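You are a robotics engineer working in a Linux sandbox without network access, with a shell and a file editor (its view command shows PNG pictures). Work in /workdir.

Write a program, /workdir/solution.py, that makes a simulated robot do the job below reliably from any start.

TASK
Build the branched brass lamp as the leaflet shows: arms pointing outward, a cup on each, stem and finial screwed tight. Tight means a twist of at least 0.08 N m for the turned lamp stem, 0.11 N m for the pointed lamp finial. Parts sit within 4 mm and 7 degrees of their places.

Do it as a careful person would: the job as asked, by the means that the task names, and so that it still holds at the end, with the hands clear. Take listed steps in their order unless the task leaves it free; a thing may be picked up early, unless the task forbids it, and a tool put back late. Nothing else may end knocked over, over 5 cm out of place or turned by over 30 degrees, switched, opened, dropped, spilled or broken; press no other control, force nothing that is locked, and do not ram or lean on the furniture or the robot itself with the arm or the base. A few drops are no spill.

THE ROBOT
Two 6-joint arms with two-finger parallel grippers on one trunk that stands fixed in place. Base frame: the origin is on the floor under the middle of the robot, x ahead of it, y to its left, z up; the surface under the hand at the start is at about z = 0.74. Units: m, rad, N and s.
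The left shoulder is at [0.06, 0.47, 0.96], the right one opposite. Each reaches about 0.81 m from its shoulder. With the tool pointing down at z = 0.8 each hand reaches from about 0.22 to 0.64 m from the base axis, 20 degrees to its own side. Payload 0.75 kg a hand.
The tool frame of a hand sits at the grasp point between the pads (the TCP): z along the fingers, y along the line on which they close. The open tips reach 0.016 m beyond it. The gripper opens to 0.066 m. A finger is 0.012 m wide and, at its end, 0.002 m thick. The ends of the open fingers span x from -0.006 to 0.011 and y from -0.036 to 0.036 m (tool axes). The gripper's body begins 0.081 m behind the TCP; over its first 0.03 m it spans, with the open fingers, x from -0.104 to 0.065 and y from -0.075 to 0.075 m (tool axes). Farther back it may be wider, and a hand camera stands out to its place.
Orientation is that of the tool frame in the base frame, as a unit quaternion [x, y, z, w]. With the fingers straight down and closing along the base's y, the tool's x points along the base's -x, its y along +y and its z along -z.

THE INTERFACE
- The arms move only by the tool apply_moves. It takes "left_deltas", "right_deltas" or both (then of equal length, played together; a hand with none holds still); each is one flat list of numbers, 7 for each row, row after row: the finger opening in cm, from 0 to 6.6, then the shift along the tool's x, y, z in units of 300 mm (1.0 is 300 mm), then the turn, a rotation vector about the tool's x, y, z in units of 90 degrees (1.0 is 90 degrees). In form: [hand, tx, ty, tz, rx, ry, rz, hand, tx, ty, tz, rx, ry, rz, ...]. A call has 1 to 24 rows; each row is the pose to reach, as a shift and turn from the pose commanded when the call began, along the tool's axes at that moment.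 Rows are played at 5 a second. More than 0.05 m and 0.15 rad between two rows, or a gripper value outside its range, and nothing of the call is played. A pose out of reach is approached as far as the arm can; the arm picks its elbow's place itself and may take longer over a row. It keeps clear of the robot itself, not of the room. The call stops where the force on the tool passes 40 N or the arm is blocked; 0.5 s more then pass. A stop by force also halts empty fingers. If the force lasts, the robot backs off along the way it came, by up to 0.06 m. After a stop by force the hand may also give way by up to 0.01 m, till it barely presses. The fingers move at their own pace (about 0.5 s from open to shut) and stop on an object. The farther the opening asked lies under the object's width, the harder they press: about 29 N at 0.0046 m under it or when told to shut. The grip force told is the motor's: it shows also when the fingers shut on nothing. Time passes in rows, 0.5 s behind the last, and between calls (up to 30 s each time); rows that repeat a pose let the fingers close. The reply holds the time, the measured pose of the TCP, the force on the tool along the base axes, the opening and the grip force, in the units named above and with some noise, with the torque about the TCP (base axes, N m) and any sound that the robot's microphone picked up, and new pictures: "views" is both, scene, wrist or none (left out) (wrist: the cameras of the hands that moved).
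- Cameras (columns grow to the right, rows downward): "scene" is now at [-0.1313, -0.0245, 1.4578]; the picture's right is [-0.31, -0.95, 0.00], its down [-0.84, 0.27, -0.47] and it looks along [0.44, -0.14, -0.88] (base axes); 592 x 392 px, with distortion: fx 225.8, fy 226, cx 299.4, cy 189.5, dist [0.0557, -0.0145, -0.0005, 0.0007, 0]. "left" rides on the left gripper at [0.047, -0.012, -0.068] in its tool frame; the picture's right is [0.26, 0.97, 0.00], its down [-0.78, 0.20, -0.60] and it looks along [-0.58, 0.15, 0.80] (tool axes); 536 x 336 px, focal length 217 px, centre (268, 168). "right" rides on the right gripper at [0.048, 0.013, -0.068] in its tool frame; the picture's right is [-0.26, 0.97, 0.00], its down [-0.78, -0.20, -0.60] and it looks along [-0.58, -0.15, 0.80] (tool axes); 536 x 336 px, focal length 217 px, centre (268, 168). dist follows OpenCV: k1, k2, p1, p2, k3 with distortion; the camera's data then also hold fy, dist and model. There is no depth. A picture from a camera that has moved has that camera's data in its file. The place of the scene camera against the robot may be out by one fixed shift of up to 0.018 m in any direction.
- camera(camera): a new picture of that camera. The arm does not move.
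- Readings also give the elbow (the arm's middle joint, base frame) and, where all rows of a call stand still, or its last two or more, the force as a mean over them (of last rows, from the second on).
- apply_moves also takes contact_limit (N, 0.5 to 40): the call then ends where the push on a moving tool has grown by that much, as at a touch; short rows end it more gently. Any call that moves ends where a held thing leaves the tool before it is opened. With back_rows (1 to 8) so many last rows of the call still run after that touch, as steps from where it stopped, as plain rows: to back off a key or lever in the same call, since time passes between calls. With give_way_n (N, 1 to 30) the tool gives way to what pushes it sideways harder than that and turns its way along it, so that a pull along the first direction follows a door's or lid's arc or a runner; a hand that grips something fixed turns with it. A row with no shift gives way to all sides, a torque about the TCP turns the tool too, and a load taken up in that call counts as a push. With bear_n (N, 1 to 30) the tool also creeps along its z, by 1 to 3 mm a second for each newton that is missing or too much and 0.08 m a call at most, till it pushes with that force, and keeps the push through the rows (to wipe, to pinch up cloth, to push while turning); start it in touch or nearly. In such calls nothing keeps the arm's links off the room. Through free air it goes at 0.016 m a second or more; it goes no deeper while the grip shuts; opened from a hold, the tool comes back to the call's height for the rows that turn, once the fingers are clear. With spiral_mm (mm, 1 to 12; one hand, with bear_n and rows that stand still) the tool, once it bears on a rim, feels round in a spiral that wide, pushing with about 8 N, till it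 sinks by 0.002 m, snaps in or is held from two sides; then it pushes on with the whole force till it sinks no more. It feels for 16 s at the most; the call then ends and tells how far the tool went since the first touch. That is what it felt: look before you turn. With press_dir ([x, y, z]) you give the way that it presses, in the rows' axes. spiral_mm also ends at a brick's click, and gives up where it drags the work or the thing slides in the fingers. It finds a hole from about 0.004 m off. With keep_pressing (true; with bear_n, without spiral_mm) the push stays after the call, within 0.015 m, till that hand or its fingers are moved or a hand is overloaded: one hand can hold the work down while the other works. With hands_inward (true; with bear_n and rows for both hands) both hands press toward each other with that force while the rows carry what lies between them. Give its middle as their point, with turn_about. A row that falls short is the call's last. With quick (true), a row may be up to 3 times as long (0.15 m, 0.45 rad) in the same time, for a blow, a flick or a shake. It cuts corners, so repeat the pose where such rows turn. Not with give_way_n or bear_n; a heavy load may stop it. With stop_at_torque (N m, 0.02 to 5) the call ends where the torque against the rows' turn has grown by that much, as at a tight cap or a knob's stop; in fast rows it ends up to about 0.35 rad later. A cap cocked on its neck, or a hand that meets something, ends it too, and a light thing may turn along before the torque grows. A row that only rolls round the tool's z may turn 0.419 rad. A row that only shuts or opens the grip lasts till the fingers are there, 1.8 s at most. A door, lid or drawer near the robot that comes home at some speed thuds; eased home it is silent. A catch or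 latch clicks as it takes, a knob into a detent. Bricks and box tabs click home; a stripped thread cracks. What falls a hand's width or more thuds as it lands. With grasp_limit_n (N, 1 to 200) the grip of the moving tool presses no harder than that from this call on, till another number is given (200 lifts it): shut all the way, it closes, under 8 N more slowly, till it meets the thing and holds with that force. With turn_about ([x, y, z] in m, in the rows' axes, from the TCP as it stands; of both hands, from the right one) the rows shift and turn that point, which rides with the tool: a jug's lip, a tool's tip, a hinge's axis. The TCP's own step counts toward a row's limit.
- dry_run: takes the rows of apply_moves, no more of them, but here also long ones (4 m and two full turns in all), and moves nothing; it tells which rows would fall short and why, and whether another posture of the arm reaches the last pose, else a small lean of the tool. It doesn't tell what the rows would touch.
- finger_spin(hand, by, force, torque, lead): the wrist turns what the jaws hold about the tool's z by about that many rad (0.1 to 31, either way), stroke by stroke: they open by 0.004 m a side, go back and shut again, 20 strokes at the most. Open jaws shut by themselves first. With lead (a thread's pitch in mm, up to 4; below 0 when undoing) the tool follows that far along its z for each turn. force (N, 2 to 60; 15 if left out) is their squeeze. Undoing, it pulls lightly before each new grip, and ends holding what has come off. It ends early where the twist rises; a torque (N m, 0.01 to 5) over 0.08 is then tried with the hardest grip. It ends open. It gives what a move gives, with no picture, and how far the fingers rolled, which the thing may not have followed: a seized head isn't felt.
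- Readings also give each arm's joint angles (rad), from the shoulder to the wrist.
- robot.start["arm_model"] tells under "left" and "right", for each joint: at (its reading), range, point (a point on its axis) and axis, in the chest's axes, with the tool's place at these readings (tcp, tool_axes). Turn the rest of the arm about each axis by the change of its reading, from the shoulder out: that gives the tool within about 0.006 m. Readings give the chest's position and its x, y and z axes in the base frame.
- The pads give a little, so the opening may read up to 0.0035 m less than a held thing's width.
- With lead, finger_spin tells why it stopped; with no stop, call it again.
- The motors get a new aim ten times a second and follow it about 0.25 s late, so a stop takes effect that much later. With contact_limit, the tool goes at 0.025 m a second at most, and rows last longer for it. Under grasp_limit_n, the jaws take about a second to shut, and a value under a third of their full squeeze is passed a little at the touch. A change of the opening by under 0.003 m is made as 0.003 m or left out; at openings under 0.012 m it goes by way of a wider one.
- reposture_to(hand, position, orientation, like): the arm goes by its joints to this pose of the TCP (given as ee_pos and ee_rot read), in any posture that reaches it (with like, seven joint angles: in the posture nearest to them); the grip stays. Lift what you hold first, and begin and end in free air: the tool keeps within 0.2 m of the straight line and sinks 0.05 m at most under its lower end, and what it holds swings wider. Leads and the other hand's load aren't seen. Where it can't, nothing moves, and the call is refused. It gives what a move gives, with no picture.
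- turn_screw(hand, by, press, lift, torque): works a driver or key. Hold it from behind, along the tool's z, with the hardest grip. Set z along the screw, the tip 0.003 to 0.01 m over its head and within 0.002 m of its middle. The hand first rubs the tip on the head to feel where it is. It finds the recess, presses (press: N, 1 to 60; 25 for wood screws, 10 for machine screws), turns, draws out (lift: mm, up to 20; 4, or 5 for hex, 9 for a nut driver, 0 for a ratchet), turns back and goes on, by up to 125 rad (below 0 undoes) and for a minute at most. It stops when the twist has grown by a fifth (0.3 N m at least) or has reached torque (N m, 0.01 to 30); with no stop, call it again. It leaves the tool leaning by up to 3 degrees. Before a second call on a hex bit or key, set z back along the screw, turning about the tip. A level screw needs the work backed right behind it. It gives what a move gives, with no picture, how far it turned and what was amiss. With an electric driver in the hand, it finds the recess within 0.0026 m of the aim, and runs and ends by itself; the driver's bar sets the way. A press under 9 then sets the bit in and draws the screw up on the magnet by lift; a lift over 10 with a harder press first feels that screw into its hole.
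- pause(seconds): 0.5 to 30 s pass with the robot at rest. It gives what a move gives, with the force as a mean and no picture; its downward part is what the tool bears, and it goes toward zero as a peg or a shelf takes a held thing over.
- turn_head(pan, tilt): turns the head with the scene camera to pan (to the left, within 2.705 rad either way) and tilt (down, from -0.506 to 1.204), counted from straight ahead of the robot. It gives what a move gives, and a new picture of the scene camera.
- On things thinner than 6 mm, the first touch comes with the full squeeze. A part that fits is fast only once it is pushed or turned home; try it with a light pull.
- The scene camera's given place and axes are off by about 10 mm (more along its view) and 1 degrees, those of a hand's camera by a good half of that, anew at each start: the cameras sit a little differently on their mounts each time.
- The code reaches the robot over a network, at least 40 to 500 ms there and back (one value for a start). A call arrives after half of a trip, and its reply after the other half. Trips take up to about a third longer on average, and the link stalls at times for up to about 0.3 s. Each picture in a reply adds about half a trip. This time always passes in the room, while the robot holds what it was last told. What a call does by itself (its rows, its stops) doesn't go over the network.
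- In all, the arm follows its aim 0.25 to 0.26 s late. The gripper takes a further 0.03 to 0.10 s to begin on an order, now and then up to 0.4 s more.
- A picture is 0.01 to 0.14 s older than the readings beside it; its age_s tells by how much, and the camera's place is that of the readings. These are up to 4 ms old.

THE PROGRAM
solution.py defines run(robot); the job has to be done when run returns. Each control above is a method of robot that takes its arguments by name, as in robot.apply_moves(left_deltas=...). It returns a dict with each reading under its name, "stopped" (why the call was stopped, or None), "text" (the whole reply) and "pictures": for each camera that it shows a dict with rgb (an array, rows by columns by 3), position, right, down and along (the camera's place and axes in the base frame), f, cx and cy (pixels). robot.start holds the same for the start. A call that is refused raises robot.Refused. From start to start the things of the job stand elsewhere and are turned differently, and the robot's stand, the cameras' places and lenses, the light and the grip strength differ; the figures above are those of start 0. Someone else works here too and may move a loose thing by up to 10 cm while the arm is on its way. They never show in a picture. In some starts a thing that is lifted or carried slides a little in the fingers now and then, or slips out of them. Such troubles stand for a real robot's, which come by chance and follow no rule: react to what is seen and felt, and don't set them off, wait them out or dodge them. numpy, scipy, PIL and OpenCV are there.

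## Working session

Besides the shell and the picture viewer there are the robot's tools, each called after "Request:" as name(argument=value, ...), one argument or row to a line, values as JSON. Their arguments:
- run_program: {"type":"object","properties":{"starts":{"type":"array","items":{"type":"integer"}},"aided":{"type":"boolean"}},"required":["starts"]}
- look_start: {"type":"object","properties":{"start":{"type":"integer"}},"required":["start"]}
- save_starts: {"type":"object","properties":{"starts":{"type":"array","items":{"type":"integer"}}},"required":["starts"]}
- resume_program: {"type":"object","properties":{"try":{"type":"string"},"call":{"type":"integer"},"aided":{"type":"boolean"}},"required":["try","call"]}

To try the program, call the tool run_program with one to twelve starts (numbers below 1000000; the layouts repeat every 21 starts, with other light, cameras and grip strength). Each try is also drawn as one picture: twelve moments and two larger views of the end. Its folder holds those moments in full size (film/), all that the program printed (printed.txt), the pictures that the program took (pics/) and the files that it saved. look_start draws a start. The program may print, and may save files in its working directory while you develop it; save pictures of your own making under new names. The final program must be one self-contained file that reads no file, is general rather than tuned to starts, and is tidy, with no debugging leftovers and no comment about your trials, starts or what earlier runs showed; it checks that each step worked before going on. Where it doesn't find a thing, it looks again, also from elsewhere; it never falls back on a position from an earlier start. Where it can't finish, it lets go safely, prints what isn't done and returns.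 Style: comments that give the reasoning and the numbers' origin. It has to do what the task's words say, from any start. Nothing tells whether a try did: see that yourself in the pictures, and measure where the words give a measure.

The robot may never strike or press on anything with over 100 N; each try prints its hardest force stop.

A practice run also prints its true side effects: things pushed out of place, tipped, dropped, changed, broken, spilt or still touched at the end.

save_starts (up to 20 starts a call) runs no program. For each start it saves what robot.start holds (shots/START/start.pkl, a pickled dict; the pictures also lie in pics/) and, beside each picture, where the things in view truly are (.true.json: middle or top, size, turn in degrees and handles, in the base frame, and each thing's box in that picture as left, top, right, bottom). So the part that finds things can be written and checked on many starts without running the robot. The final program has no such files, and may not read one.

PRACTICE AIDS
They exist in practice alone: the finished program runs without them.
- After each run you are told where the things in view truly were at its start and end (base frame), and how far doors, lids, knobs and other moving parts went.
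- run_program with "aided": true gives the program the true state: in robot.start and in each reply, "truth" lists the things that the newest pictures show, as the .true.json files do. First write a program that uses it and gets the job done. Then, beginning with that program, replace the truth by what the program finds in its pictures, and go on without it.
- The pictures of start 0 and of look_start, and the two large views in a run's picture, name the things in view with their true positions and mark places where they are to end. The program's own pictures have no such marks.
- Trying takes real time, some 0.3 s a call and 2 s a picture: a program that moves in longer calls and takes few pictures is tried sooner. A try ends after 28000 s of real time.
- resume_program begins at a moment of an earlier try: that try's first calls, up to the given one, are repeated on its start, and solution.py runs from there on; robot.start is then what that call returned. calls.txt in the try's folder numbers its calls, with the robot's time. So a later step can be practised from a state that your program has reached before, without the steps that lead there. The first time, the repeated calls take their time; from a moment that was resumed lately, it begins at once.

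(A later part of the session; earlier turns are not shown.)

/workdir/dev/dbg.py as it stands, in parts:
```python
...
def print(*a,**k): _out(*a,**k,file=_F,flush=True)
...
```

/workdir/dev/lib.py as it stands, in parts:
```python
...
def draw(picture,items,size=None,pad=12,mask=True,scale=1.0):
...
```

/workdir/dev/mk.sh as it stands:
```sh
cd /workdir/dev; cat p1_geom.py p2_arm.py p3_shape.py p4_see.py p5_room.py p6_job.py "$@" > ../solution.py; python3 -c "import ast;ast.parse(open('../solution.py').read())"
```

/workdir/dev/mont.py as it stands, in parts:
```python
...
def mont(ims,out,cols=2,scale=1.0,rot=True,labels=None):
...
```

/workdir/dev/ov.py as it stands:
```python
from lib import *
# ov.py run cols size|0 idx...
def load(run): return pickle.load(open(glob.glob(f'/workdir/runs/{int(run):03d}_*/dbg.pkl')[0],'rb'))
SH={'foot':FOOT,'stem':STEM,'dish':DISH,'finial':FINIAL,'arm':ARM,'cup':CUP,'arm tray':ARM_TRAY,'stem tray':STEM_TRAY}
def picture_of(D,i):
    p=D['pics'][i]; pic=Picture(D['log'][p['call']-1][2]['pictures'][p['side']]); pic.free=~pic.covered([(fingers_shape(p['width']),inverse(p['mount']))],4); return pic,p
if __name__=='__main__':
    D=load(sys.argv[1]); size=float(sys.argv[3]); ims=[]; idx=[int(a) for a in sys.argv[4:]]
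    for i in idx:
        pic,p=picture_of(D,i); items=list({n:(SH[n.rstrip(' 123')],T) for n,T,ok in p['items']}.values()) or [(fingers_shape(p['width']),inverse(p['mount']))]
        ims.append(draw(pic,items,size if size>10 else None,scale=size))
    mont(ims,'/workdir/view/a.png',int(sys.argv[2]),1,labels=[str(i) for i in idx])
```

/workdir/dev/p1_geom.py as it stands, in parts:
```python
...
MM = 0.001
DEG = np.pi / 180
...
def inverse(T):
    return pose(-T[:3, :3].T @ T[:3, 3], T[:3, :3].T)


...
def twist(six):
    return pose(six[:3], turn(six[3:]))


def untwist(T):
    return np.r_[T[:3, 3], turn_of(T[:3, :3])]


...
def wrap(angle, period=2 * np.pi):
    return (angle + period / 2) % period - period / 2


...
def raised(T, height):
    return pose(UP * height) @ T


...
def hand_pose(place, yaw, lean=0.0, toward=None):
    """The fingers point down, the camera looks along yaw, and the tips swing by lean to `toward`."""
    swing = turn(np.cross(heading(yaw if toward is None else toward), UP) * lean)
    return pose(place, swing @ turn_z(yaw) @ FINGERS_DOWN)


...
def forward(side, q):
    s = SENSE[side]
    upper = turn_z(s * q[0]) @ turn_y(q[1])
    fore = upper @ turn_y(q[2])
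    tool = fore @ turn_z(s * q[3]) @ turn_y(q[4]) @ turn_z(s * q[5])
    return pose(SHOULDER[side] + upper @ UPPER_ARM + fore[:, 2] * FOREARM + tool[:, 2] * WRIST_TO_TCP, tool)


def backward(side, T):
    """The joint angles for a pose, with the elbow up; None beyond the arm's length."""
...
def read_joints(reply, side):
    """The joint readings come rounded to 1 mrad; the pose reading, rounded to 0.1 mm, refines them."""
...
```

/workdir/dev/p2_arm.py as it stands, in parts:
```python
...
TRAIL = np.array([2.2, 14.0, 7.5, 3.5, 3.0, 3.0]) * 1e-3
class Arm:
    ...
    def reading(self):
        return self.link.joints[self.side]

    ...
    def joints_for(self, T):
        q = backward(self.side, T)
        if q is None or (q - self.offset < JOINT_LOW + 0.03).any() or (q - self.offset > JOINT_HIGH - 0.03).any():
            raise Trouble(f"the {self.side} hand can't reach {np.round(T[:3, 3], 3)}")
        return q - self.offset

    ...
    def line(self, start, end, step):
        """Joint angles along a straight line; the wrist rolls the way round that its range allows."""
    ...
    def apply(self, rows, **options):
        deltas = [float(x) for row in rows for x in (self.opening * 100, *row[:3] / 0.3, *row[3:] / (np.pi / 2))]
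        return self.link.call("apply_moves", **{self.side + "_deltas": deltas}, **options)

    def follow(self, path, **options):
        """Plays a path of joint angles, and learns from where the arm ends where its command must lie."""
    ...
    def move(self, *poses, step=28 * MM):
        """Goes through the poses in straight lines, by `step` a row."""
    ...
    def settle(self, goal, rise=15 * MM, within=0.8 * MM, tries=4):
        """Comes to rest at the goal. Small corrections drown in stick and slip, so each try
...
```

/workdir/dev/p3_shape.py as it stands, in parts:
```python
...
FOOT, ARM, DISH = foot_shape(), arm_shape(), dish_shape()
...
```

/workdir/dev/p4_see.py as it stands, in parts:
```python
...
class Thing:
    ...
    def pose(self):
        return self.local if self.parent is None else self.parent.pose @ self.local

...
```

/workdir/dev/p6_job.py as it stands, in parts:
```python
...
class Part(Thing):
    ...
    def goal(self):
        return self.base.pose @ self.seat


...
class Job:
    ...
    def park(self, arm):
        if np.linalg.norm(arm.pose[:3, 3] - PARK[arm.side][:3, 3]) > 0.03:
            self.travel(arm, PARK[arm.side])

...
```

```bash
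cd /workdir/dev; cat > t1.py <<'E'
from ov import *
np.set_printoptions(precision=1,suppress=True,linewidth=170)
D=load(21); L=D['log']
for s in ('left','right'):
  C=forward(s,read_joints(D['start'],s)); q0=read_joints(D['start'],s)
  for i,(n,k,o) in enumerate(L):
    if s+'_deltas' not in k: continue
    rows=np.reshape(k[s+'_deltas'],(-1,7)); q=read_joints(o,s)
    C=C@twist(np.r_[rows[-1,1:4]*.3,rows[-1,4:]*np.pi/2])
    if o['stopped']: C=forward(s,q)
    if (s=='left' and i>141) or (s=='right' and 76<i<92): print(i+1,s[0],len(rows),'lead',wrap(backward(s,C)-q)*1e3,'dq',(q-q0)*1e3, 'q',q if i in(157,80) else '')
    q0=q
E
python3 t1.py
```

```text
143 l 10 lead [ -0.1  -4.7  24.5 -15.9 -10.    3. ] dq [-11.1 102.3  -6.1  27.8 -82.2 -21.1] q 
144 l 9 lead [ -4.1  -6.4  26.4 -12.4 -11.7  -1.8] dq [ 7.1 -4.1  6.3 -5.9 -2.6 10. ] q 
145 l 9 lead [ -3.4  -2.3  24.4 -10.1  -8.9  -2.9] dq [-3.4 -6.6  5.1  0.1 -5.1 -1.9] q 
146 l 9 lead [ -1.8  -3.   23.5 -13.4 -10.1   1. ] dq [-1.5  3.4  0.   5.5  3.  -5.4] q 
147 l 1 lead [ -1.8  -3.   23.5 -13.4 -10.1   1. ] dq [0. 0. 0. 0. 0. 0.] q 
148 l 2 lead [ -1.3  -2.9  23.  -13.2  -8.7   1.1] dq [-0.5 -0.1  0.5 -0.2 -1.4 -0.1] q 
149 l 6 lead [  0.3 -41.    9.6  -8.7  -7.1   4.1] dq [  0.5 -39.3 -13.5  -1.   66.    0.5] q 
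150 l 1 lead [  0.4 -40.8   9.6  -8.6  -7.2   4.1] dq [-0.1 -0.2  0.1 -0.   0.1 -0. ] q 
151 l 24 lead [ 6.2  1.8 -8.6  2.7  4.5  5.3] dq [ 501.  -456.7  382.2  -23.    49.  1477.8] q 
152 l 16 lead [ 4.7 -2.5 16.7  6.1 -5.7  1.8] dq [ 213.8  242.5 -271.9  -15.5   11.7 1263.9] q 
153 l 1 lead [ 4.7 -2.5 15.6  6.1 -3.9  1.8] dq [-0.   0.   1.1 -0.  -1.8  0. ] q 
154 l 5 lead [  6.8 -10.9  31.8   5.8 -14.7  -0.2] dq [-158.4   17.4   24.7   44.8  -31.2 -180.9] q 
155 l 8 lead [ 0.1 -6.2 22.9  1.3 -9.3 -3.2] dq [ 11.9   4.8  31.4  -5.  -40.3   4.9] q 
156 l 8 lead [ 2.2 -7.1 15.8  1.2 -0.8 -0.9] dq [-6.6  3.   2.3  1.7 -5.4 -4.5] q 
157 l 8 lead [  4.9  -5.   20.6  -4.4 -11.2   6.9] dq [ -1.9  -2.4 -11.5   5.8  17.8  -6.3] q 
158 l 8 lead [ 3.6 -0.1 16.4 -1.5 -4.1 -0.5] dq [  3.7  -3.2   6.7  -7.4 -13.8  14. ] q [ 1.1  0.5  1.5  0.   1.  -0. ]
159 l 1 lead [ 3.6 -0.1 16.4 -1.5 -4.1 -0.5] dq [0. 0. 0. 0. 0. 0.] q 
160 l 8 lead [ 1.3 -1.6 18.4  2.3 -9.2 -4. ] dq [  8.9   8.5 -11.2 -19.   19.1  14.3] q 
161 l 8 lead [  4.8  -1.8  21.3  -2.8 -10.5  -0.4] dq [-5.4 -0.1 -1.8  8.5 -1.9 -7.3] q 
162 l 8 lead [ 3.7 -3.8 18.5  0.6 -9.6 -0.3] dq [ 3.4  1.7  5.2 -6.9 -2.7  2.1] q 
163 l 8 lead [ 2.9 -2.8 19.2 -0.9 -6.4  0.7] dq [ 0.4 -2.7 -2.3  3.6 -2.7 -0.6] q 
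164 l 1 lead [ 2.9 -2.8 19.2 -0.9 -6.4  0.7] dq [0. 0. 0. 0. 0. 0.] q 
165 l 8 lead [ 1.6 -2.4 19.1  0.9 -8.  -5.2] dq [-0.2  0.5  0.2 -5.1  1.8 25.1] q 
166 l 1 lead [ 1.6 -2.4 19.1  0.9 -8.  -5.2] dq [0. 0. 0. 0. 0. 0.] q 
167 l 8 lead [ 1.7 -1.2 18.3  0.3 -7.2 -1.7] dq [ -2.4  32.3 -58.6   6.5  78.1 -21. ] q 
168 l 1 lead [ 1.7 -1.2 18.3  0.3 -7.2 -1.7] dq [0. 0. 0. 0. 0. 0.] q 
169 l 8 lead [ 0.4 -5.3 18.9  3.9 -6.1 -4.5] dq [-1.3  6.8 -3.9 -1.2  2.1 16.9] q 
170 l 8 lead [ 0.2  0.6 17.1  2.  -7.2 -3.1] dq [-0.8 -8.9  2.1  4.7  2.2 -3.3] q 
171 l 8 lead [ 2.9 -4.1 21.2  3.1 -8.9  0.9] dq [-3.1  8.8 -5.5 -2.1  1.  -3.2] q 
172 l 8 lead [ 4.9 -5.7 20.8  3.5 -5.3 -2.7] dq [ 0.2 -1.4  3.2  0.3 -5.   7.1] q 
173 l 1 lead [ 4.9 -5.7 20.8  3.5 -5.3 -2.7] dq [0. 0. 0. 0. 0. 0.] q 
174 l 12 lead [  8.9  -1.9  23.5   7.3 -19.8  -3.2] dq [  3.   32.8  21.5  -1.8 -44.8   5.2] q 
175 l 1 lead [  8.9  -3.3  23.9   7.  -19.9  -3.2] dq [ 0.1  1.4 -0.4  0.3  0.1 -0. ] q 
78 r 5 lead [  2.4 -15.3  11.7   9.4  -5.8  -1.7] dq [-139.7  -46.8  135.5   27.8 -106.4 -144. ] q 
79 r 8 lead [-2.8 -5.5 10.7  4.8 -8.  -3.3] dq [ 10.6 -12.4  20.3  -3.4 -24.7   7.3] q 
80 r 8 lead [-1.8 -1.3  7.1  5.7 -3.5 -3.4] dq [-4.2  0.9  3.3  1.2 -5.9 -0. ] q 
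81 r 8 lead [-2.1 -0.2  9.3  3.  -6.7 -3.4] dq [ 0.6  3.4 -5.2  3.6  6.5 -0.1] q [1.1 0.7 1.1 0.  1.3 0.1]
82 r 8 lead [-1.7 -1.8 11.4  2.6 -9.1 -3.3] dq [-0.7  3.3 -0.9 -1.5  0.5 -0.1] q 
83 r 1 lead [-1.7 -1.8 11.4  2.6 -9.1 -3.3] dq [0. 0. 0. 0. 0. 0.] q 
84 r 8 lead [ -3.3  -8.5  15.9   9.  -12.9  -6.7] dq [ 1.4  6.1 -4.  -5.1  1.1  4.3] q 
85 r 8 lead [ -1.   -3.2  13.5   3.5 -10.7  -4.1] dq [ -3.5 -10.7   6.4  10.6  -5.8  -5.3] q 
86 r 8 lead [-2.7 -0.4  4.7  3.9 -2.5 -5.7] dq [ 3.4  0.3  7.5 -3.8 -7.   3.3] q 
87 r 8 lead [-1.7 -1.   9.6  3.2 -8.9 -3.3] dq [ -2.    3.5 -12.    0.2  13.1  -3.4] q 
88 r 1 lead [-1.7 -1.   9.6  3.2 -8.9 -3.3] dq [0. 0. 0. 0. 0. 0.] q 
89 r 9 lead [  1.4   3.6  20.    6.8 -26.1   0.1] dq [ -0.1  14.4  15.7  -0.4 -29.8   0.4] q 
90 r 1 lead [  1.3   3.5  20.2   6.8 -26.    0.1] dq [ 0.1  0.  -0.1  0.  -0.1  0. ] q 
91 r 2 lead [ 1.6 -1.5 13.   6.7 -5.2  0.5] dq [ -0.2   5.    7.2   0.1 -20.8  -0.4] q 
92 r 2 lead [ -0.5 -31.5  -1.6   6.5  -0.8  -2. ] dq [  0.4 -41.6 -62.6   0.2  99.1   1.2] q 
```

```bash
cd /workdir/dev; cat > e14.py <<'E'
def main(j):
    a=j.left; j.park(j.right)
    T=hand_pose([0.27,0.05,0.93],-60*DEG)
    a.move(raised(T,0.03)); a.settle(T,tries=2)
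    def bump(d,rows=1):
        back=inverse(forward(a.side,a.command)); a.command=a.command+d
        a.apply([untwist(back@forward(a.side,a.command))]*rows)
    for k,step,n in ((3,1,10),(4,1,10),(0,1,8),(1,2,8),(2,2,6)):
        for sign in ((1,-1) if k not in (1,2) else (1,)):
            q0=a.reading.copy(); out=[]
            for i in range(n+(6 if sign<0 else 0)):
                bump(np.eye(6)[k]*step*1e-3*sign); out.append((a.reading-q0)[k]*1e3)
            print(k,sign*step,np.array(out),'all',(a.reading-q0)*1e3)
    for r in range(5):
        a.settle(T,tries=1); q0=a.reading.copy(); p0=a.pose[:3,3]
        bump(np.eye(6)[1]*9e-3,2); print('shoulder 9',(a.reading-q0)*1e3,(a.pose[:3,3]-p0)*1e3)
E
sh mk.sh dbg.py e14.py
```

```text
(no output)
```

Request:
run_program(
  starts=[1,2],
  aided=true,
)

```text
start 1: the program ran to its end; ended at 113 s after 101 calls; force stops 0; side effects: none; picture: runs/022_start1/film.png
truly, at the start (base frame, m): brass lamp foot middle [0.444, -0.23, 0.783], turned -107.0 degrees; curved lamp arm middle [0.537, 0.065, 0.773], turned -5.0 degrees; small lamp cup middle [0.439, 0.081, 0.76], turned -95.0 degrees; curved lamp arm middle [0.532, 0.01, 0.773], turned -5.0 degrees; small lamp cup middle [0.433, 0.019, 0.76], turned -95.0 degrees; curved lamp arm middle [0.527, -0.045, 0.773], turned -5.0 degrees; small lamp cup middle [0.427, -0.042, 0.76], turned -95.0 degrees; five-spout lamp dish middle [0.451, -0.421, 0.756], turned -90.0 degrees; turned lamp stem middle [0.552, -0.381, 0.795], turned -90.0 degrees; pointed lamp finial middle [0.551, -0.461, 0.772], turned -90.0 degrees; lamp arm tray middle [0.493, 0.014, 0.753], turned -95.0 degrees; lamp stem tray middle [0.493, -0.421, 0.748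], turned -90.0 degrees
truly, at the end (base frame, m): brass lamp foot middle [0.444, -0.23, 0.783], turned -107.0 degrees; curved lamp arm middle [0.537, 0.065, 0.773], turned -5.0 degrees; small lamp cup middle [0.439, 0.081, 0.76], turned -95.0 degrees; curved lamp arm middle [0.532, 0.01, 0.773], turned -5.0 degrees; small lamp cup middle [0.433, 0.019, 0.76], turned -95.0 degrees; curved lamp arm middle [0.527, -0.045, 0.773], turned -5.0 degrees; small lamp cup middle [0.427, -0.042, 0.76], turned -95.0 degrees; five-spout lamp dish middle [0.451, -0.421, 0.756], turned -90.0 degrees; turned lamp stem middle [0.552, -0.381, 0.795], turned -90.0 degrees; pointed lamp finial middle [0.551, -0.461, 0.772], turned -90.0 degrees; lamp arm tray middle [0.493, 0.014, 0.753], turned -95.0 degrees; lamp stem tray middle [0.493, -0.421, 0.748], turned -90.0 degrees

start 2: the program ran to its end; ended at 99 s after 102 calls; force stops 0; side effects: none; picture: runs/022_start2/film.png
truly, at the start (base frame, m): brass lamp foot middle [0.501, -0.017, 0.783], turned -114.0 degrees; curved lamp arm middle [0.586, 0.269, 0.773], turned -5.0 degrees; small lamp cup middle [0.487, 0.284, 0.76], turned -95.0 degrees; curved lamp arm middle [0.581, 0.214, 0.773], turned -5.0 degrees; small lamp cup middle [0.482, 0.222, 0.76], turned -95.0 degrees; curved lamp arm middle [0.577, 0.16, 0.773], turned -5.0 degrees; small lamp cup middle [0.477, 0.161, 0.76], turned -95.0 degrees; five-spout lamp dish middle [0.493, -0.259, 0.756], turned -71.0 degrees; turned lamp stem middle [0.575, -0.189, 0.795], turned -71.0 degrees; pointed lamp finial middle [0.6, -0.265, 0.772], turned -71.0 degrees; lamp arm tray middle [0.542, 0.217, 0.753], turned -95.0 degrees
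truly, at the end (base frame, m): brass lamp foot middle [0.501, -0.017, 0.783], turned -114.0 degrees; curved lamp arm middle [0.586, 0.269, 0.773], turned -5.0 degrees; small lamp cup middle [0.487, 0.284, 0.76], turned -95.0 degrees; curved lamp arm middle [0.581, 0.214, 0.773], turned -5.0 degrees; small lamp cup middle [0.482, 0.222, 0.76], turned -95.0 degrees; curved lamp arm middle [0.577, 0.16, 0.773], turned -5.0 degrees; small lamp cup middle [0.477, 0.161, 0.76], turned -95.0 degrees; five-spout lamp dish middle [0.493, -0.259, 0.756], turned -71.0 degrees; turned lamp stem middle [0.575, -0.189, 0.795], turned -71.0 degrees; pointed lamp finial middle [0.6, -0.265, 0.772], turned -71.0 degrees; lamp stem tray middle [0.532, -0.246, 0.748], turned -71.0 degrees; lamp arm tray middle [0.542, 0.217, 0.753], turned -95.0 degrees
```

```bash
cd /workdir; cat runs/022*/dbg.txt runs/023*/dbg.txt 2>/dev/null; ls runs | tail -3
```

```text
3 1 [-0.  -0.  -0.   0.1  0.1  0.1  3.3  3.3  3.3  5.3] all [ 0.1  7.6  1.7  5.3 -1.6 -1.8]
3 -1 [  1.7   1.7   1.7   1.9  -3.3  -3.3  -3.3  -3.3  -3.3  -3.2  -7.1  -7.1  -7.1  -7.1  -7.1 -12.4] all [ -2.7  -0.1   3.7 -12.4  -5.1  -0.3]
4 1 [ 0.   0.   6.6  6.6  6.6  6.6  6.6  6.6 12.1 12.3] all [-0.2  0.4  0.7  0.3 12.3 -0.1]
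4 -1 [ 0.   1.4  1.4  1.4 -2.1 -2.1 -2.1 -2.1 -2.1 -2.1 -2.2 -2.2 -2.2 -7.5 -7.5 -7.5] all [-0.3 -0.3 -0.6 -3.3 -7.5  2.1]
0 1 [1.1 1.1 1.1 2.5 2.7 5.3 5.3 7. ] all [ 7.  -0.  -0.4 -0.5 -1.3 -0.4]
0 -1 [ 0.   0.  -0.1 -0.1 -0.1 -0.2 -0.2 -0.2 -2.2 -4.3 -5.8 -6.1 -9.6 -9.5] all [-9.5 -0.1  0.6  0.3 -6.5 -1.7]
1 2 [0.  0.  0.  0.  0.  1.3 4.9 7.5] all [-0.6  7.5  2.1  0.2  0.7 -0.1]
2 2 [ 0.1  2.7  4.8  6.2  7.6 11.9] all [ 0.5  1.4 11.9 -0.8 -5.2  0.2]
shoulder 9 [-0.2  8.6  2.  -0.2 -1.4 -0. ] [-0.2  0.6 -4.7]
shoulder 9 [ 0.3  9.3 -0.2  0.1 -0.6  0.1] [-0.2  0.1 -4.3]
shoulder 9 [-1.8  7.2  3.2  0.2 -1.2 -1.5] [ 0.3  1.2 -4.3]
shoulder 9 [-0.   9.4  0.  -0.4 -3.3 -0.2] [ 0.2 -0.3 -4.4]
shoulder 9 [-0.3 13.3  1.8 -4.   2.  -1. ] [ 0.2  1.6 -6.8]
offsets [0. 0. 0. 0. 0. 0.] [0. 0. 0. 0. 0. 0.] calls 101 pics 0 cpu0
3 1 [-0.  -0.  -0.1  2.7  2.7  2.7  2.7  2.7  2.7  2.7] all [-0.   0.2  0.1  2.7 -1.1  0.1]
3 -1 [ 0.   0.  -0.1 -0.1 -0.1  0.4  0.4  0.4 -2.2 -2.3 -2.5 -2.5 -2.5 -2.7 -2.7 -2.7] all [-0.9  0.9 -0.4 -2.7 -0.3 -2.2]
4 1 [ 0.3  0.3 -0.   0.4  0.4 -0.2  0.7  0.6  0.8  0.8] all [-0.7 -0.2  2.9 -6.7  0.8  0.3]
4 -1 [ 0.   0.   0.   0.   0.   0.   0.7  2.6  2.7  2.7  2.7  2.7 -9.2 -9.2 -9.3 -9.3] all [-0.5  0.6  2.8 -0.3 -9.3 -0.1]
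0 1 [0.  0.  2.1 2.3 5.2 5.2 5.2 7.5] all [ 7.5 -0.2  0.4 -1.6  0.3  1.7]
0 -1 [ 0.   0.   0.   0.  -0.2 -0.5 -0.5 -4.  -4.  -3.8 -3.8 -5.7 -5.8 -6.5] all [-6.5 -0.1 -0.8 -1.9 -0.4  0.3]
1 2 [0.  0.3 0.2 2.8 3.6 3.6 6.5 7.1] all [-4.6  7.1  2.  -0.2 -2.  -2.9]
2 2 [ 0.   0.   5.   8.9  9.1 17.3] all [-0.3  0.4 17.3  1.5 -5.2 -0.1]
shoulder 9 [-0.2  9.5  4.5 -5.1 -6.7 -0.1] [ 0.9  0.6 -5.8]
shoulder 9 [-1.8  3.8  0.1  0.4 -3.1 -3.9] [ 0.9 -0.1 -1.8]
shoulder 9 [-0.4  7.2  4.2 -5.2 -5.   0.2] [ 0.9  0.9 -4.6]
shoulder 9 [-0.   6.3  3.4 -5.2 -3.2 -0.1] [ 0.7  0.9 -4. ]
shoulder 9 [ 0.1  8.2  3.4 -5.8 -2.8 -0.3] [ 0.7  1.1 -4.8]
offsets [0. 0. 0. 0. 0. 0.] [0. 0. 0. 0. 0. 0.] calls 102 pics 0 cpu1
021_start1
022_start1
022_start2
```

```bash
cd /workdir/dev; cat > e14.py <<'E'
def main(j):
    a=j.left; j.park(j.right)
    T=hand_pose([0.27,0.05,0.93],-60*DEG)
    a.move(raised(T,0.03)); a.settle(T,tries=2)
    q0=a.reading.copy()
    def show(tag): print(tag,(a.reading-q0)*1e3)
    for i in range(4): a.apply([np.zeros(6)]*3); show('still')
    for i in range(10): a.apply([np.eye(6)[0]*1e-6*(-1)**i]); show('tiny')
    for i in range(10): a.apply([np.eye(6)[0]*1e-4*(-1)**i]); show('0.1mm')
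    for i in range(6): a.apply([np.eye(6)[0]*1e-3,np.zeros(6)]); show('1mm and back')
    for i in range(6): a.apply([np.eye(6)[0]*2e-4*(-1)**k for k in range(20)]+[np.zeros(6)]); show('20 rows')
    print(a.link.reply['text'])
E
sh mk.sh dbg.py e14.py
```

```text
(no output)
```

Request:
run_program(
  starts=[2],
  aided=true,
)

```text
start 2: the program ran to its end; ended at 66 s after 40 calls; force stops 0; side effects: none; picture: runs/023_start2/film.png
truly, at the start (base frame, m): brass lamp foot middle [0.501, -0.017, 0.783], turned -114.0 degrees; curved lamp arm middle [0.586, 0.269, 0.773], turned -5.0 degrees; small lamp cup middle [0.487, 0.284, 0.76], turned -95.0 degrees; curved lamp arm middle [0.581, 0.214, 0.773], turned -5.0 degrees; small lamp cup middle [0.482, 0.222, 0.76], turned -95.0 degrees; curved lamp arm middle [0.577, 0.16, 0.773], turned -5.0 degrees; small lamp cup middle [0.477, 0.161, 0.76], turned -95.0 degrees; five-spout lamp dish middle [0.493, -0.259, 0.756], turned -71.0 degrees; turned lamp stem middle [0.575, -0.189, 0.795], turned -71.0 degrees; pointed lamp finial middle [0.6, -0.265, 0.772], turned -71.0 degrees; lamp arm tray middle [0.542, 0.217, 0.753], turned -95.0 degrees
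truly, at the end (base frame, m): brass lamp foot middle [0.501, -0.017, 0.783], turned -114.0 degrees; curved lamp arm middle [0.586, 0.269, 0.773], turned -5.0 degrees; small lamp cup middle [0.487, 0.284, 0.76], turned -95.0 degrees; curved lamp arm middle [0.581, 0.214, 0.773], turned -5.0 degrees; small lamp cup middle [0.482, 0.222, 0.76], turned -95.0 degrees; curved lamp arm middle [0.577, 0.16, 0.773], turned -5.0 degrees; small lamp cup middle [0.477, 0.161, 0.76], turned -95.0 degrees; five-spout lamp dish middle [0.493, -0.259, 0.756], turned -71.0 degrees; turned lamp stem middle [0.575, -0.189, 0.795], turned -71.0 degrees; pointed lamp finial middle [0.6, -0.265, 0.772], turned -71.0 degrees; lamp stem tray middle [0.532, -0.246, 0.748], turned -71.0 degrees; lamp arm tray middle [0.542, 0.217, 0.753], turned -95.0 degrees
```

```bash
cd /workdir; cat runs/023*/dbg.txt | cut -c1-150
```

```text
still [-0.2 -0.1  1.8  0.  -3.4 -0.1]
still [-0.2 -0.1  1.8  0.  -3.4 -0.1]
still [-0.2 -0.1  1.8  0.  -3.4 -0.1]
still [-0.2 -0.1  1.8  0.  -3.4 -0.1]
tiny [-0.2 -0.1  1.8  0.  -3.4 -0.1]
tiny [-0.2 -0.1  1.8  0.  -3.4 -0.1]
tiny [-0.2 -0.1  1.8  0.  -3.4 -0.1]
tiny [-0.2 -0.1  1.8  0.  -3.4 -0.1]
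tiny [-0.2 -0.1  1.8  0.  -3.4 -0.1]
tiny [-0.2 -0.1  1.8  0.  -3.4 -0.1]
tiny [-0.2 -0.1  1.8  0.  -3.4 -0.1]
tiny [-0.2 -0.1  1.8  0.  -3.4 -0.1]
tiny [-0.2 -0.1  1.8  0.  -3.4 -0.1]
tiny [-0.2 -0.1  1.8  0.  -3.4 -0.1]
0.1mm [-0.2 -0.1  1.8  0.  -3.4 -0.1]
0.1mm [ 0.  -0.2  1.6  0.1 -3.4 -0. ]
0.1mm [ 0.  -0.2  1.6  0.1 -3.4 -0. ]
0.1mm [ 0.  -0.2  1.6  0.1 -3.4 -0. ]
0.1mm [ 0.  -0.7  2.6  0.1 -4.  -0. ]
0.1mm [ 0.  -0.7  2.6  0.1 -4.  -0. ]
0.1mm [ 0.  -0.7  2.6  0.1 -4.  -0. ]
0.1mm [ 0.  -0.7  2.6  0.1 -4.  -0. ]
0.1mm [ 0.  -0.7  2.6  0.1 -4.  -0. ]
0.1mm [-0.  -0.5  4.9 -0.  -3.8  0. ]
1mm and back [-0.  -0.5  8.  -0.  -5.9  0. ]
1mm and back [-0.1 -0.4  7.9 -0.1 -6.  -0. ]
1mm and back [-0.2 -0.5  8.2 -0.1 -7.4 -0. ]
1mm and back [-0.2 -0.3  8.3 -0.1 -8.3 -0. ]
1mm and back [-0.2 -0.3  8.3 -0.1 -8.3 -0. ]
1mm and back [-0.2 -0.3  8.3 -0.1 -8.3 -0. ]
20 rows [-0.2 -0.3  8.3 -0.1 -8.3 -0. ]
20 rows [-0.3 -0.4  8.4 -0.1 -8.3 -0.1]
20 rows [-0.3 -0.4  8.4 -0.1 -8.3 -0.1]
20 rows [-0.4 -0.1  8.4 -0.2 -8.4 -0.1]
20 rows [-0.4 -0.1  8.5 -0.2 -8.3 -0.1]
20 rows [-0.3 -0.1  8.3 -0.1 -7.6 -0.1]
time: 65.6
left_ee_pos: [0.27, 0.051, 0.9258]
left_ee_rot: [0.502, 0.865, 0.001, -0.001]
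left_ft_force: [-0.1, -0.4, 2.3]
left_wrist_torque: [0.11, 0.12, 0.06]
left_gripper_width: 0.066
left_grasp_force: 0.2
left_joint angles: [1.107, 0.435, 0.0, 1.41, 0.0, 1.3, 0.056]
left_elbow: [0.141, 0.309, 1.2071]
right_ee_pos: [0.3205, -0.3785, 1.0156]
right_ee_rot: [-0.172, 0.985, -0.004, -0.005]
right_ft_force: [-3.4, -1.1, -0.8]
right_wrist_torque: [0.02, 0.18, 0.0]
right_gripper_width: 0.066
right_grasp_force: 0.0
right_joint angles: [0.344, -0.251, 0.0, 1.99, -0.007, 1.415, -0.003]
right_elbow: [0.044, -0.4761, 1.2649]
left joints allow a turn about the tool's z of: [2.967, -2.967]
chest position: [-0.0, -0.0, 0.96]
chest axes: [[1.0, 0.0, 0.0], [0.0, 1.0, 0.0], [0.0, 0.0, 1.0]]
head pan, tilt: [0.175, 0.766]
offsets [0. 0. 0. 0. 0. 0.] [0. 0. 0. 0. 0. 0.] calls 40 pics 0 cpu0
```

```bash
cd /workdir/dev; cat > e14.py <<'E'
def main(j):
    a=j.left; j.park(j.right)
    T=hand_pose([0.27,0.05,0.93],-60*DEG)
    a.move(raised(T,0.03)); a.settle(T,tries=2)
    c=a.command.copy(); q=a.joints_for(T); up=a.joints_for(raised(T,0.01))-q
    def play(ds):
        back=inverse(forward(a.side,a.command)); a.apply([untwist(back@forward(a.side,c+d)) for d in ds]); a.command=c+ds[-1]
    def aw(r,*x):
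        d=up*r+np.sign(up)*2*TRAIL*[0,1,1,0,1,0]; d[[0,3,5]]=np.array(x)*1e-3; return d
    P={'A':[aw(1,12,19,18)*f for f in (1,1,.7,.45,.25,.1,0,0)],
       'B':[aw(1,20,40,40)*f for f in (1,1,1,0,0)],
       'C':[aw(2,30,60,60)*f for f in (1,1,1,.5,0,0)],
       'D':[aw(.5,12,25,25)*f for f in (1,1,1,0,0)],
       'E':[aw(1,20,40,40)*f for f in (1,1,1,0)]}
    for n,ds in P.items():
        Q=[];X=[]
        for i in range(7):
            play(ds); a.apply([np.zeros(6)]); Q.append((c-a.reading)*1e3); X.append((a.pose[:3,3]-T[:3,3])*1e3)
        print(n,'lead',np.mean(Q,0),'sd',np.std(Q,0),'pos',np.mean(X,0),'sd',np.round(np.std(X,0),2).tolist())
E
sh mk.sh dbg.py e14.py
```

```text
(no output)
```

Request:
run_program(
  starts=[1,2],
  aided=true,
)

```text
start 1: the program ran to its end; ended at 109 s after 73 calls; force stops 0; side effects: none; picture: runs/024_start1/film.png
truly, at the start (base frame, m): brass lamp foot middle [0.444, -0.23, 0.783], turned -107.0 degrees; curved lamp arm middle [0.537, 0.065, 0.773], turned -5.0 degrees; small lamp cup middle [0.439, 0.081, 0.76], turned -95.0 degrees; curved lamp arm middle [0.532, 0.01, 0.773], turned -5.0 degrees; small lamp cup middle [0.433, 0.019, 0.76], turned -95.0 degrees; curved lamp arm middle [0.527, -0.045, 0.773], turned -5.0 degrees; small lamp cup middle [0.427, -0.042, 0.76], turned -95.0 degrees; five-spout lamp dish middle [0.451, -0.421, 0.756], turned -90.0 degrees; turned lamp stem middle [0.552, -0.381, 0.795], turned -90.0 degrees; pointed lamp finial middle [0.551, -0.461, 0.772], turned -90.0 degrees; lamp arm tray middle [0.493, 0.014, 0.753], turned -95.0 degrees; lamp stem tray middle [0.493, -0.421, 0.748], turned -90.0 degrees
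truly, at the end (base frame, m): brass lamp foot middle [0.444, -0.23, 0.783], turned -107.0 degrees; curved lamp arm middle [0.537, 0.065, 0.773], turned -5.0 degrees; small lamp cup middle [0.439, 0.081, 0.76], turned -95.0 degrees; curved lamp arm middle [0.532, 0.01, 0.773], turned -5.0 degrees; small lamp cup middle [0.433, 0.019, 0.76], turned -95.0 degrees; curved lamp arm middle [0.527, -0.045, 0.773], turned -5.0 degrees; small lamp cup middle [0.427, -0.042, 0.76], turned -95.0 degrees; five-spout lamp dish middle [0.451, -0.421, 0.756], turned -90.0 degrees; turned lamp stem middle [0.552, -0.381, 0.795], turned -90.0 degrees; pointed lamp finial middle [0.551, -0.461, 0.772], turned -90.0 degrees; lamp arm tray middle [0.493, 0.014, 0.753], turned -95.0 degrees; lamp stem tray middle [0.493, -0.421, 0.748], turned -90.0 degrees

start 2: the program ran to its end; ended at 99 s after 74 calls; force stops 0; side effects: none; picture: runs/024_start2/film.png
truly, at the start (base frame, m): brass lamp foot middle [0.501, -0.017, 0.783], turned -114.0 degrees; curved lamp arm middle [0.586, 0.269, 0.773], turned -5.0 degrees; small lamp cup middle [0.487, 0.284, 0.76], turned -95.0 degrees; curved lamp arm middle [0.581, 0.214, 0.773], turned -5.0 degrees; small lamp cup middle [0.482, 0.222, 0.76], turned -95.0 degrees; curved lamp arm middle [0.577, 0.16, 0.773], turned -5.0 degrees; small lamp cup middle [0.477, 0.161, 0.76], turned -95.0 degrees; five-spout lamp dish middle [0.493, -0.259, 0.756], turned -71.0 degrees; turned lamp stem middle [0.575, -0.189, 0.795], turned -71.0 degrees; pointed lamp finial middle [0.6, -0.265, 0.772], turned -71.0 degrees; lamp arm tray middle [0.542, 0.217, 0.753], turned -95.0 degrees
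truly, at the end (base frame, m): brass lamp foot middle [0.501, -0.017, 0.783], turned -114.0 degrees; curved lamp arm middle [0.586, 0.269, 0.773], turned -5.0 degrees; small lamp cup middle [0.487, 0.284, 0.76], turned -95.0 degrees; curved lamp arm middle [0.581, 0.214, 0.773], turned -5.0 degrees; small lamp cup middle [0.482, 0.222, 0.76], turned -95.0 degrees; curved lamp arm middle [0.577, 0.16, 0.773], turned -5.0 degrees; small lamp cup middle [0.477, 0.161, 0.76], turned -95.0 degrees; five-spout lamp dish middle [0.493, -0.259, 0.756], turned -71.0 degrees; turned lamp stem middle [0.575, -0.189, 0.795], turned -71.0 degrees; pointed lamp finial middle [0.6, -0.265, 0.772], turned -71.0 degrees; lamp stem tray middle [0.532, -0.246, 0.748], turned -71.0 degrees; lamp arm tray middle [0.542, 0.217, 0.753], turned -95.0 degrees
```

```bash
cd /workdir; cat runs/024*/dbg.txt | cut -c1-170
```

```text
A lead [-2.3 13.9  6.4 -1.2  0.5 -1.9] sd [0.8 2.1 1.5 2.  1.5 2.2] pos [ 0.7 -0.2 -0.8] sd [0.14, 0.22, 0.96]
B lead [-0.7 14.6  4.9 -2.8  0.3 -4.1] sd [2.7 2.7 4.9 1.7 4.4 2.7] pos [ 0.9  0.4 -0.9] sd [1.14, 0.56, 0.96]
C lead [-1.  12.9 12.4 -3.3 -6.1 -4.1] sd [1.7 1.8 2.9 1.7 2.5 3.1] pos [ 1.  -0.4  0.5] sd [0.58, 0.53, 0.88]
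D lead [-2.1 13.7  8.1 -1.  -2.2 -3.8] sd [1.2 2.4 3.5 0.9 3.9 2.1] pos [ 0.7 -0.1 -0.4] sd [0.45, 0.66, 0.64]
E lead [ 1.3 11.5  8.8 -2.6 -1.7 -2.2] sd [2.  1.5 4.8 1.3 3.  1.1] pos [ 2.   0.3 -1.3] sd [1.13, 0.63, 0.79]
offsets [0. 0. 0. 0. 0. 0.] [0. 0. 0. 0. 0. 0.] calls 73 pics 0 cpu0
A lead [-3.  15.6  6.7 -4.4  0.4 -6. ] sd [1.  2.1 3.  1.3 2.6 2.3] pos [-0.2 -0.5 -0.8] sd [0.55, 0.41, 0.71]
B lead [-1.  23.5 -7.2 -3.8  7.6 -5. ] sd [2.6 3.8 4.5 1.4 3.5 3.7] pos [-0.2  1.9 -1.2] sd [1.04, 0.91, 1.25]
C lead [-0.5 20.2 -0.4 -5.   3.8 -5.2] sd [2.3 2.9 5.  2.1 4.7 3.3] pos [ 0.2  1.  -0.8] sd [1.0, 0.46, 1.05]
D lead [-1.9 18.2 -0.3 -3.5  4.6 -6.2] sd [2.6 3.2 4.5 2.4 3.5 2.2] pos [-0.   0.7 -1.7] sd [1.11, 1.02, 0.65]
E lead [-1.6 19.9 -3.3 -3.9  7.6 -4.9] sd [2.5 2.7 4.6 1.7 2.9 3.3] pos [-0.1  0.9 -1.7] sd [0.9, 0.85, 0.58]
offsets [0. 0. 0. 0. 0. 0.] [0. 0. 0. 0. 0. 0.] calls 74 pics 0 cpu0
```

```bash
cd /workdir/dev; cat > t2.py <<'E'
from ov import *
D=load(21); ims=[]
for i in (36,38,39,41,42):
    pic,p=picture_of(D,i); T=[T for n,T,ok in p['items'] if n=='arm 1'][0]
    im=draw(pic,[(ARM,T)],760,pad=8); ims.append(im)
    L=p['mount']@T; print(i,untwist(inverse(inverse(hand_pose(np.array([20,0,21])*MM,np.pi)))@L)*np.repeat([1e3,1/DEG],3))
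mont(ims,'/workdir/view/a.png',5,1)
E
python3 t2.py
```

```text
36 [ 0.98 -0.63 -0.05 -1.01 -1.19  0.58]
38 [ 0.67 -0.56  1.36 -0.12 -0.2   0.7 ]
39 [ 0.77  0.66  1.67 -0.21 -0.28 -0.47]
41 [ 0.4   0.71  2.05 -0.49  2.83 -0.75]
42 [ 0.4   0.83  1.94 -0.32  2.85 -0.85]
```

View /workdir/view/a.png

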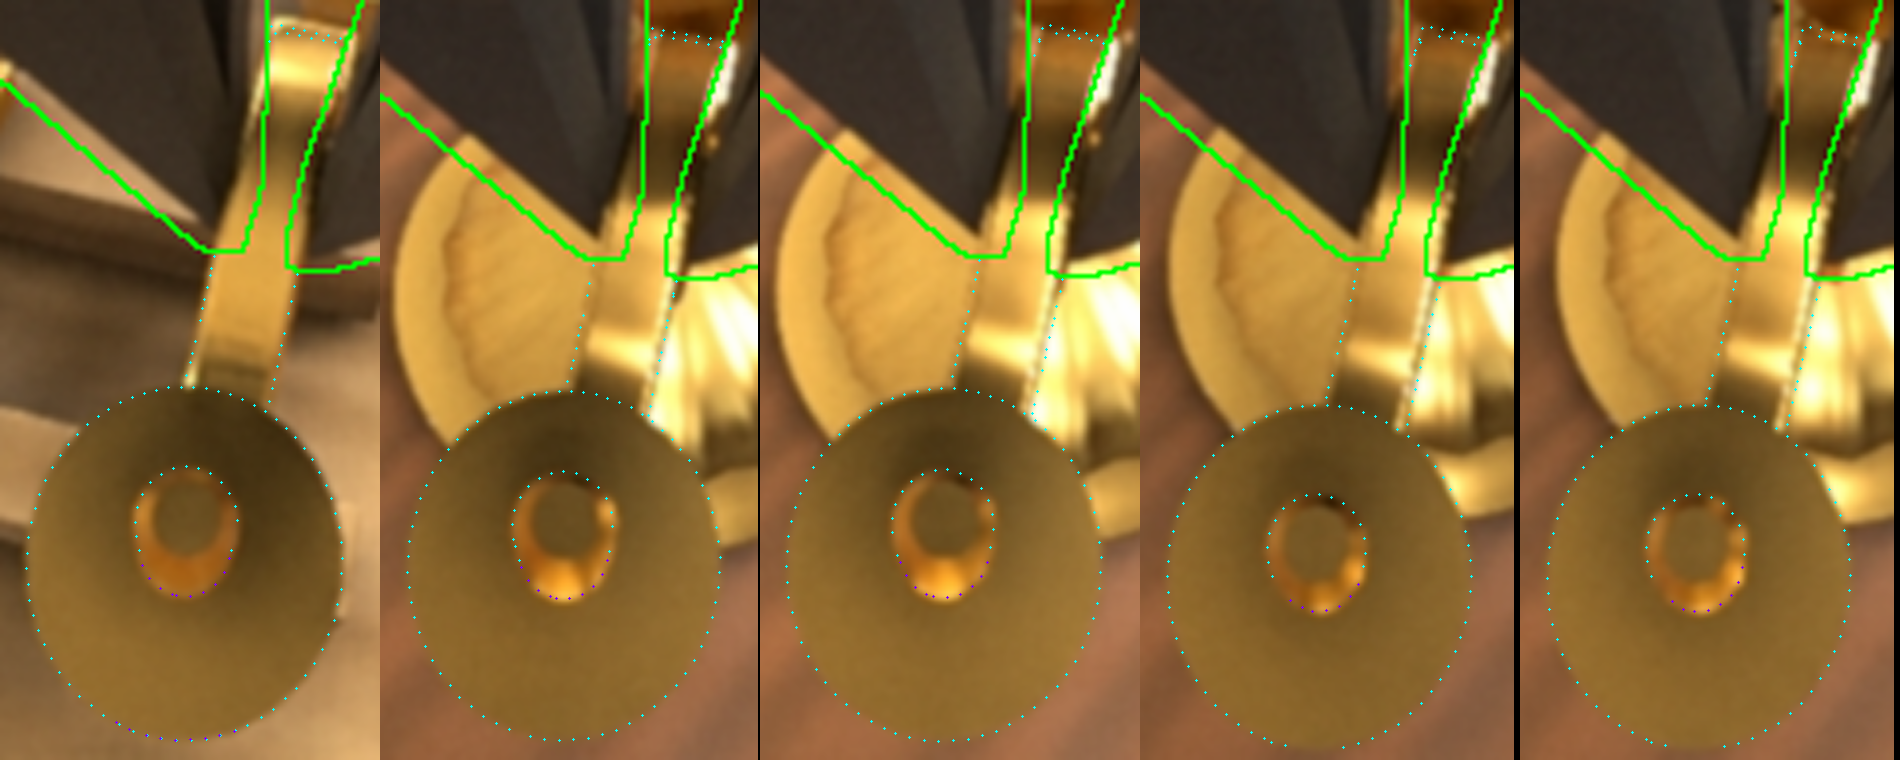

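```bash
cd /workdir/dev; cat > e14.py <<'E'
def main(j):
    a=j.left; j.park(j.right)
    T=hand_pose([0.27,0.05,0.93],-60*DEG)
    a.move(raised(T,0.03)); a.settle(T,tries=2)
    q=a.joints_for(T)
    def creep(goal,step):
        d=a.joints_for(goal)-a.reading; n=int(np.linalg.norm(goal[:3,3]-a.pose[:3,3])/step)+1
        back=inverse(forward(a.side,a.command)); c=a.command; a.command=c+d
        a.apply([untwist(back@forward(a.side,c+d*f)) for f in np.arange(1,n+1)/n]+[untwist(back@forward(a.side,c+d))])
    def st(rise,fs,side):
        away=a.joints_for(raised(T,rise))-q; away[[0,3,5]]=side
        start=forward(a.side,q+away+a.offset)
        a.follow(a.line(a.pose,start,15*MM)+[q+away*f for f in fs])
    V={'S1':(.01,(1,.7,.45,.25,.1,0,0),(.008,.012,.012)),'S2':(.01,[*np.linspace(1,0,14)**1.5,0],(.008,.012,.012)),'S3':(.006,[*np.linspace(1,0,20)**1.2,0],(.008,.012,.012))}
    for n,v in V.items():
        X=[];Y=[];st(*v)
        for i in range(9):
            st(*v); X.append((a.pose[:3,3]-T[:3,3])*1e3)
            creep(raised(T,-.003),0.5*MM); Y.append((a.pose[:3,3]-T[:3,3])*1e3)
        f=lambda X:(np.round(np.mean(X,0),2).tolist(),np.round(np.std(X,0),2).tolist())
        print(n,'pos',f(X),'after creep',f(Y),'drift',f(np.subtract(Y,X)))
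E
sh mk.sh dbg.py e14.py
```

```text
(no output)
```

Request:
run_program(
  starts=[1,2],
  aided=true,
)

```text
start 1: the program ran to its end; ended at 186 s after 60 calls; force stops 0; side effects: none; picture: runs/025_start1/film.png
truly, at the start (base frame, m): brass lamp foot middle [0.444, -0.23, 0.783], turned -107.0 degrees; curved lamp arm middle [0.537, 0.065, 0.773], turned -5.0 degrees; small lamp cup middle [0.439, 0.081, 0.76], turned -95.0 degrees; curved lamp arm middle [0.532, 0.01, 0.773], turned -5.0 degrees; small lamp cup middle [0.433, 0.019, 0.76], turned -95.0 degrees; curved lamp arm middle [0.527, -0.045, 0.773], turned -5.0 degrees; small lamp cup middle [0.427, -0.042, 0.76], turned -95.0 degrees; five-spout lamp dish middle [0.451, -0.421, 0.756], turned -90.0 degrees; turned lamp stem middle [0.552, -0.381, 0.795], turned -90.0 degrees; pointed lamp finial middle [0.551, -0.461, 0.772], turned -90.0 degrees; lamp arm tray middle [0.493, 0.014, 0.753], turned -95.0 degrees; lamp stem tray middle [0.493, -0.421, 0.748], turned -90.0 degrees
truly, at the end (base frame, m): brass lamp foot middle [0.444, -0.23, 0.783], turned -107.0 degrees; curved lamp arm middle [0.537, 0.065, 0.773], turned -5.0 degrees; small lamp cup middle [0.439, 0.081, 0.76], turned -95.0 degrees; curved lamp arm middle [0.532, 0.01, 0.773], turned -5.0 degrees; small lamp cup middle [0.433, 0.019, 0.76], turned -95.0 degrees; curved lamp arm middle [0.527, -0.045, 0.773], turned -5.0 degrees; small lamp cup middle [0.427, -0.042, 0.76], turned -95.0 degrees; five-spout lamp dish middle [0.451, -0.421, 0.756], turned -90.0 degrees; turned lamp stem middle [0.552, -0.381, 0.795], turned -90.0 degrees; pointed lamp finial middle [0.551, -0.461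, 0.772], turned -90.0 degrees; lamp arm tray middle [0.493, 0.014, 0.753], turned -95.0 degrees; lamp stem tray middle [0.493, -0.421, 0.748], turned -90.0 degrees

start 2: the program ran to its end; ended at 183 s after 61 calls; force stops 0; side effects: none; picture: runs/025_start2/film.png
truly, at the start (base frame, m): brass lamp foot middle [0.501, -0.017, 0.783], turned -114.0 degrees; curved lamp arm middle [0.586, 0.269, 0.773], turned -5.0 degrees; small lamp cup middle [0.487, 0.284, 0.76], turned -95.0 degrees; curved lamp arm middle [0.581, 0.214, 0.773], turned -5.0 degrees; small lamp cup middle [0.482, 0.222, 0.76], turned -95.0 degrees; curved lamp arm middle [0.577, 0.16, 0.773], turned -5.0 degrees; small lamp cup middle [0.477, 0.161, 0.76], turned -95.0 degrees; five-spout lamp dish middle [0.493, -0.259, 0.756], turned -71.0 degrees; turned lamp stem middle [0.575, -0.189, 0.795], turned -71.0 degrees; pointed lamp finial middle [0.6, -0.265, 0.772], turned -71.0 degrees; lamp arm tray middle [0.542, 0.217, 0.753], turned -95.0 degrees
truly, at the end (base frame, m): brass lamp foot middle [0.501, -0.017, 0.783], turned -114.0 degrees; curved lamp arm middle [0.586, 0.269, 0.773], turned -5.0 degrees; small lamp cup middle [0.487, 0.284, 0.76], turned -95.0 degrees; curved lamp arm middle [0.581, 0.214, 0.773], turned -5.0 degrees; small lamp cup middle [0.482, 0.222, 0.76], turned -95.0 degrees; curved lamp arm middle [0.577, 0.16, 0.773], turned -5.0 degrees; small lamp cup middle [0.477, 0.161, 0.76], turned -95.0 degrees; five-spout lamp dish middle [0.493, -0.259, 0.756], turned -71.0 degrees; turned lamp stem middle [0.575, -0.189, 0.795], turned -71.0 degrees; pointed lamp finial middle [0.6, -0.265, 0.772], turned -71.0 degrees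; lamp stem tray middle [0.532, -0.246, 0.748], turned -71.0 degrees; lamp arm tray middle [0.542, 0.217, 0.753], turned -95.0 degrees
```

```bash
cd /workdir; cat runs/025*/dbg.txt | cut -c1-200
```

```text
S1 pos ([0.01, -0.01, -0.08], [0.72, 0.78, 0.6]) after creep ([0.92, 0.67, -3.68], [0.49, 0.45, 0.63]) drift ([0.91, 0.68, -3.59], [0.88, 0.89, 0.88])
S2 pos ([-0.04, 0.04, -0.02], [0.33, 0.27, 0.93]) after creep ([0.91, 0.59, -3.6], [0.57, 0.44, 0.95]) drift ([0.95, 0.55, -3.58], [0.74, 0.44, 1.46])
S3 pos ([-0.1, 0.23, -0.8], [0.63, 0.86, 0.96]) after creep ([0.75, -0.23, -2.12], [0.49, 0.36, 0.49]) drift ([0.85, -0.46, -1.32], [0.69, 0.95, 0.99])
offsets [0. 0. 0. 0. 0. 0.] [0. 0. 0. 0. 0. 0.] calls 60 pics 0 cpu0
S1 pos ([-0.17, 0.14, -0.06], [0.7, 0.98, 0.51]) after creep ([0.74, 0.29, -3.44], [0.5, 0.49, 0.84]) drift ([0.91, 0.15, -3.38], [0.66, 0.79, 0.79])
S2 pos ([0.14, -0.13, 0.35], [0.75, 0.61, 0.73]) after creep ([0.63, 0.35, -3.49], [0.67, 0.66, 0.97]) drift ([0.49, 0.48, -3.84], [0.76, 1.05, 1.24])
S3 pos ([0.07, 0.02, -0.09], [0.78, 1.0, 1.85]) after creep ([0.36, 0.83, -3.88], [0.68, 0.5, 0.82]) drift ([0.29, 0.81, -3.79], [0.78, 1.0, 2.19])
offsets [0. 0. 0. 0. 0. 0.] [0. 0. 0. 0. 0. 0.] calls 61 pics 0 cpu0
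```

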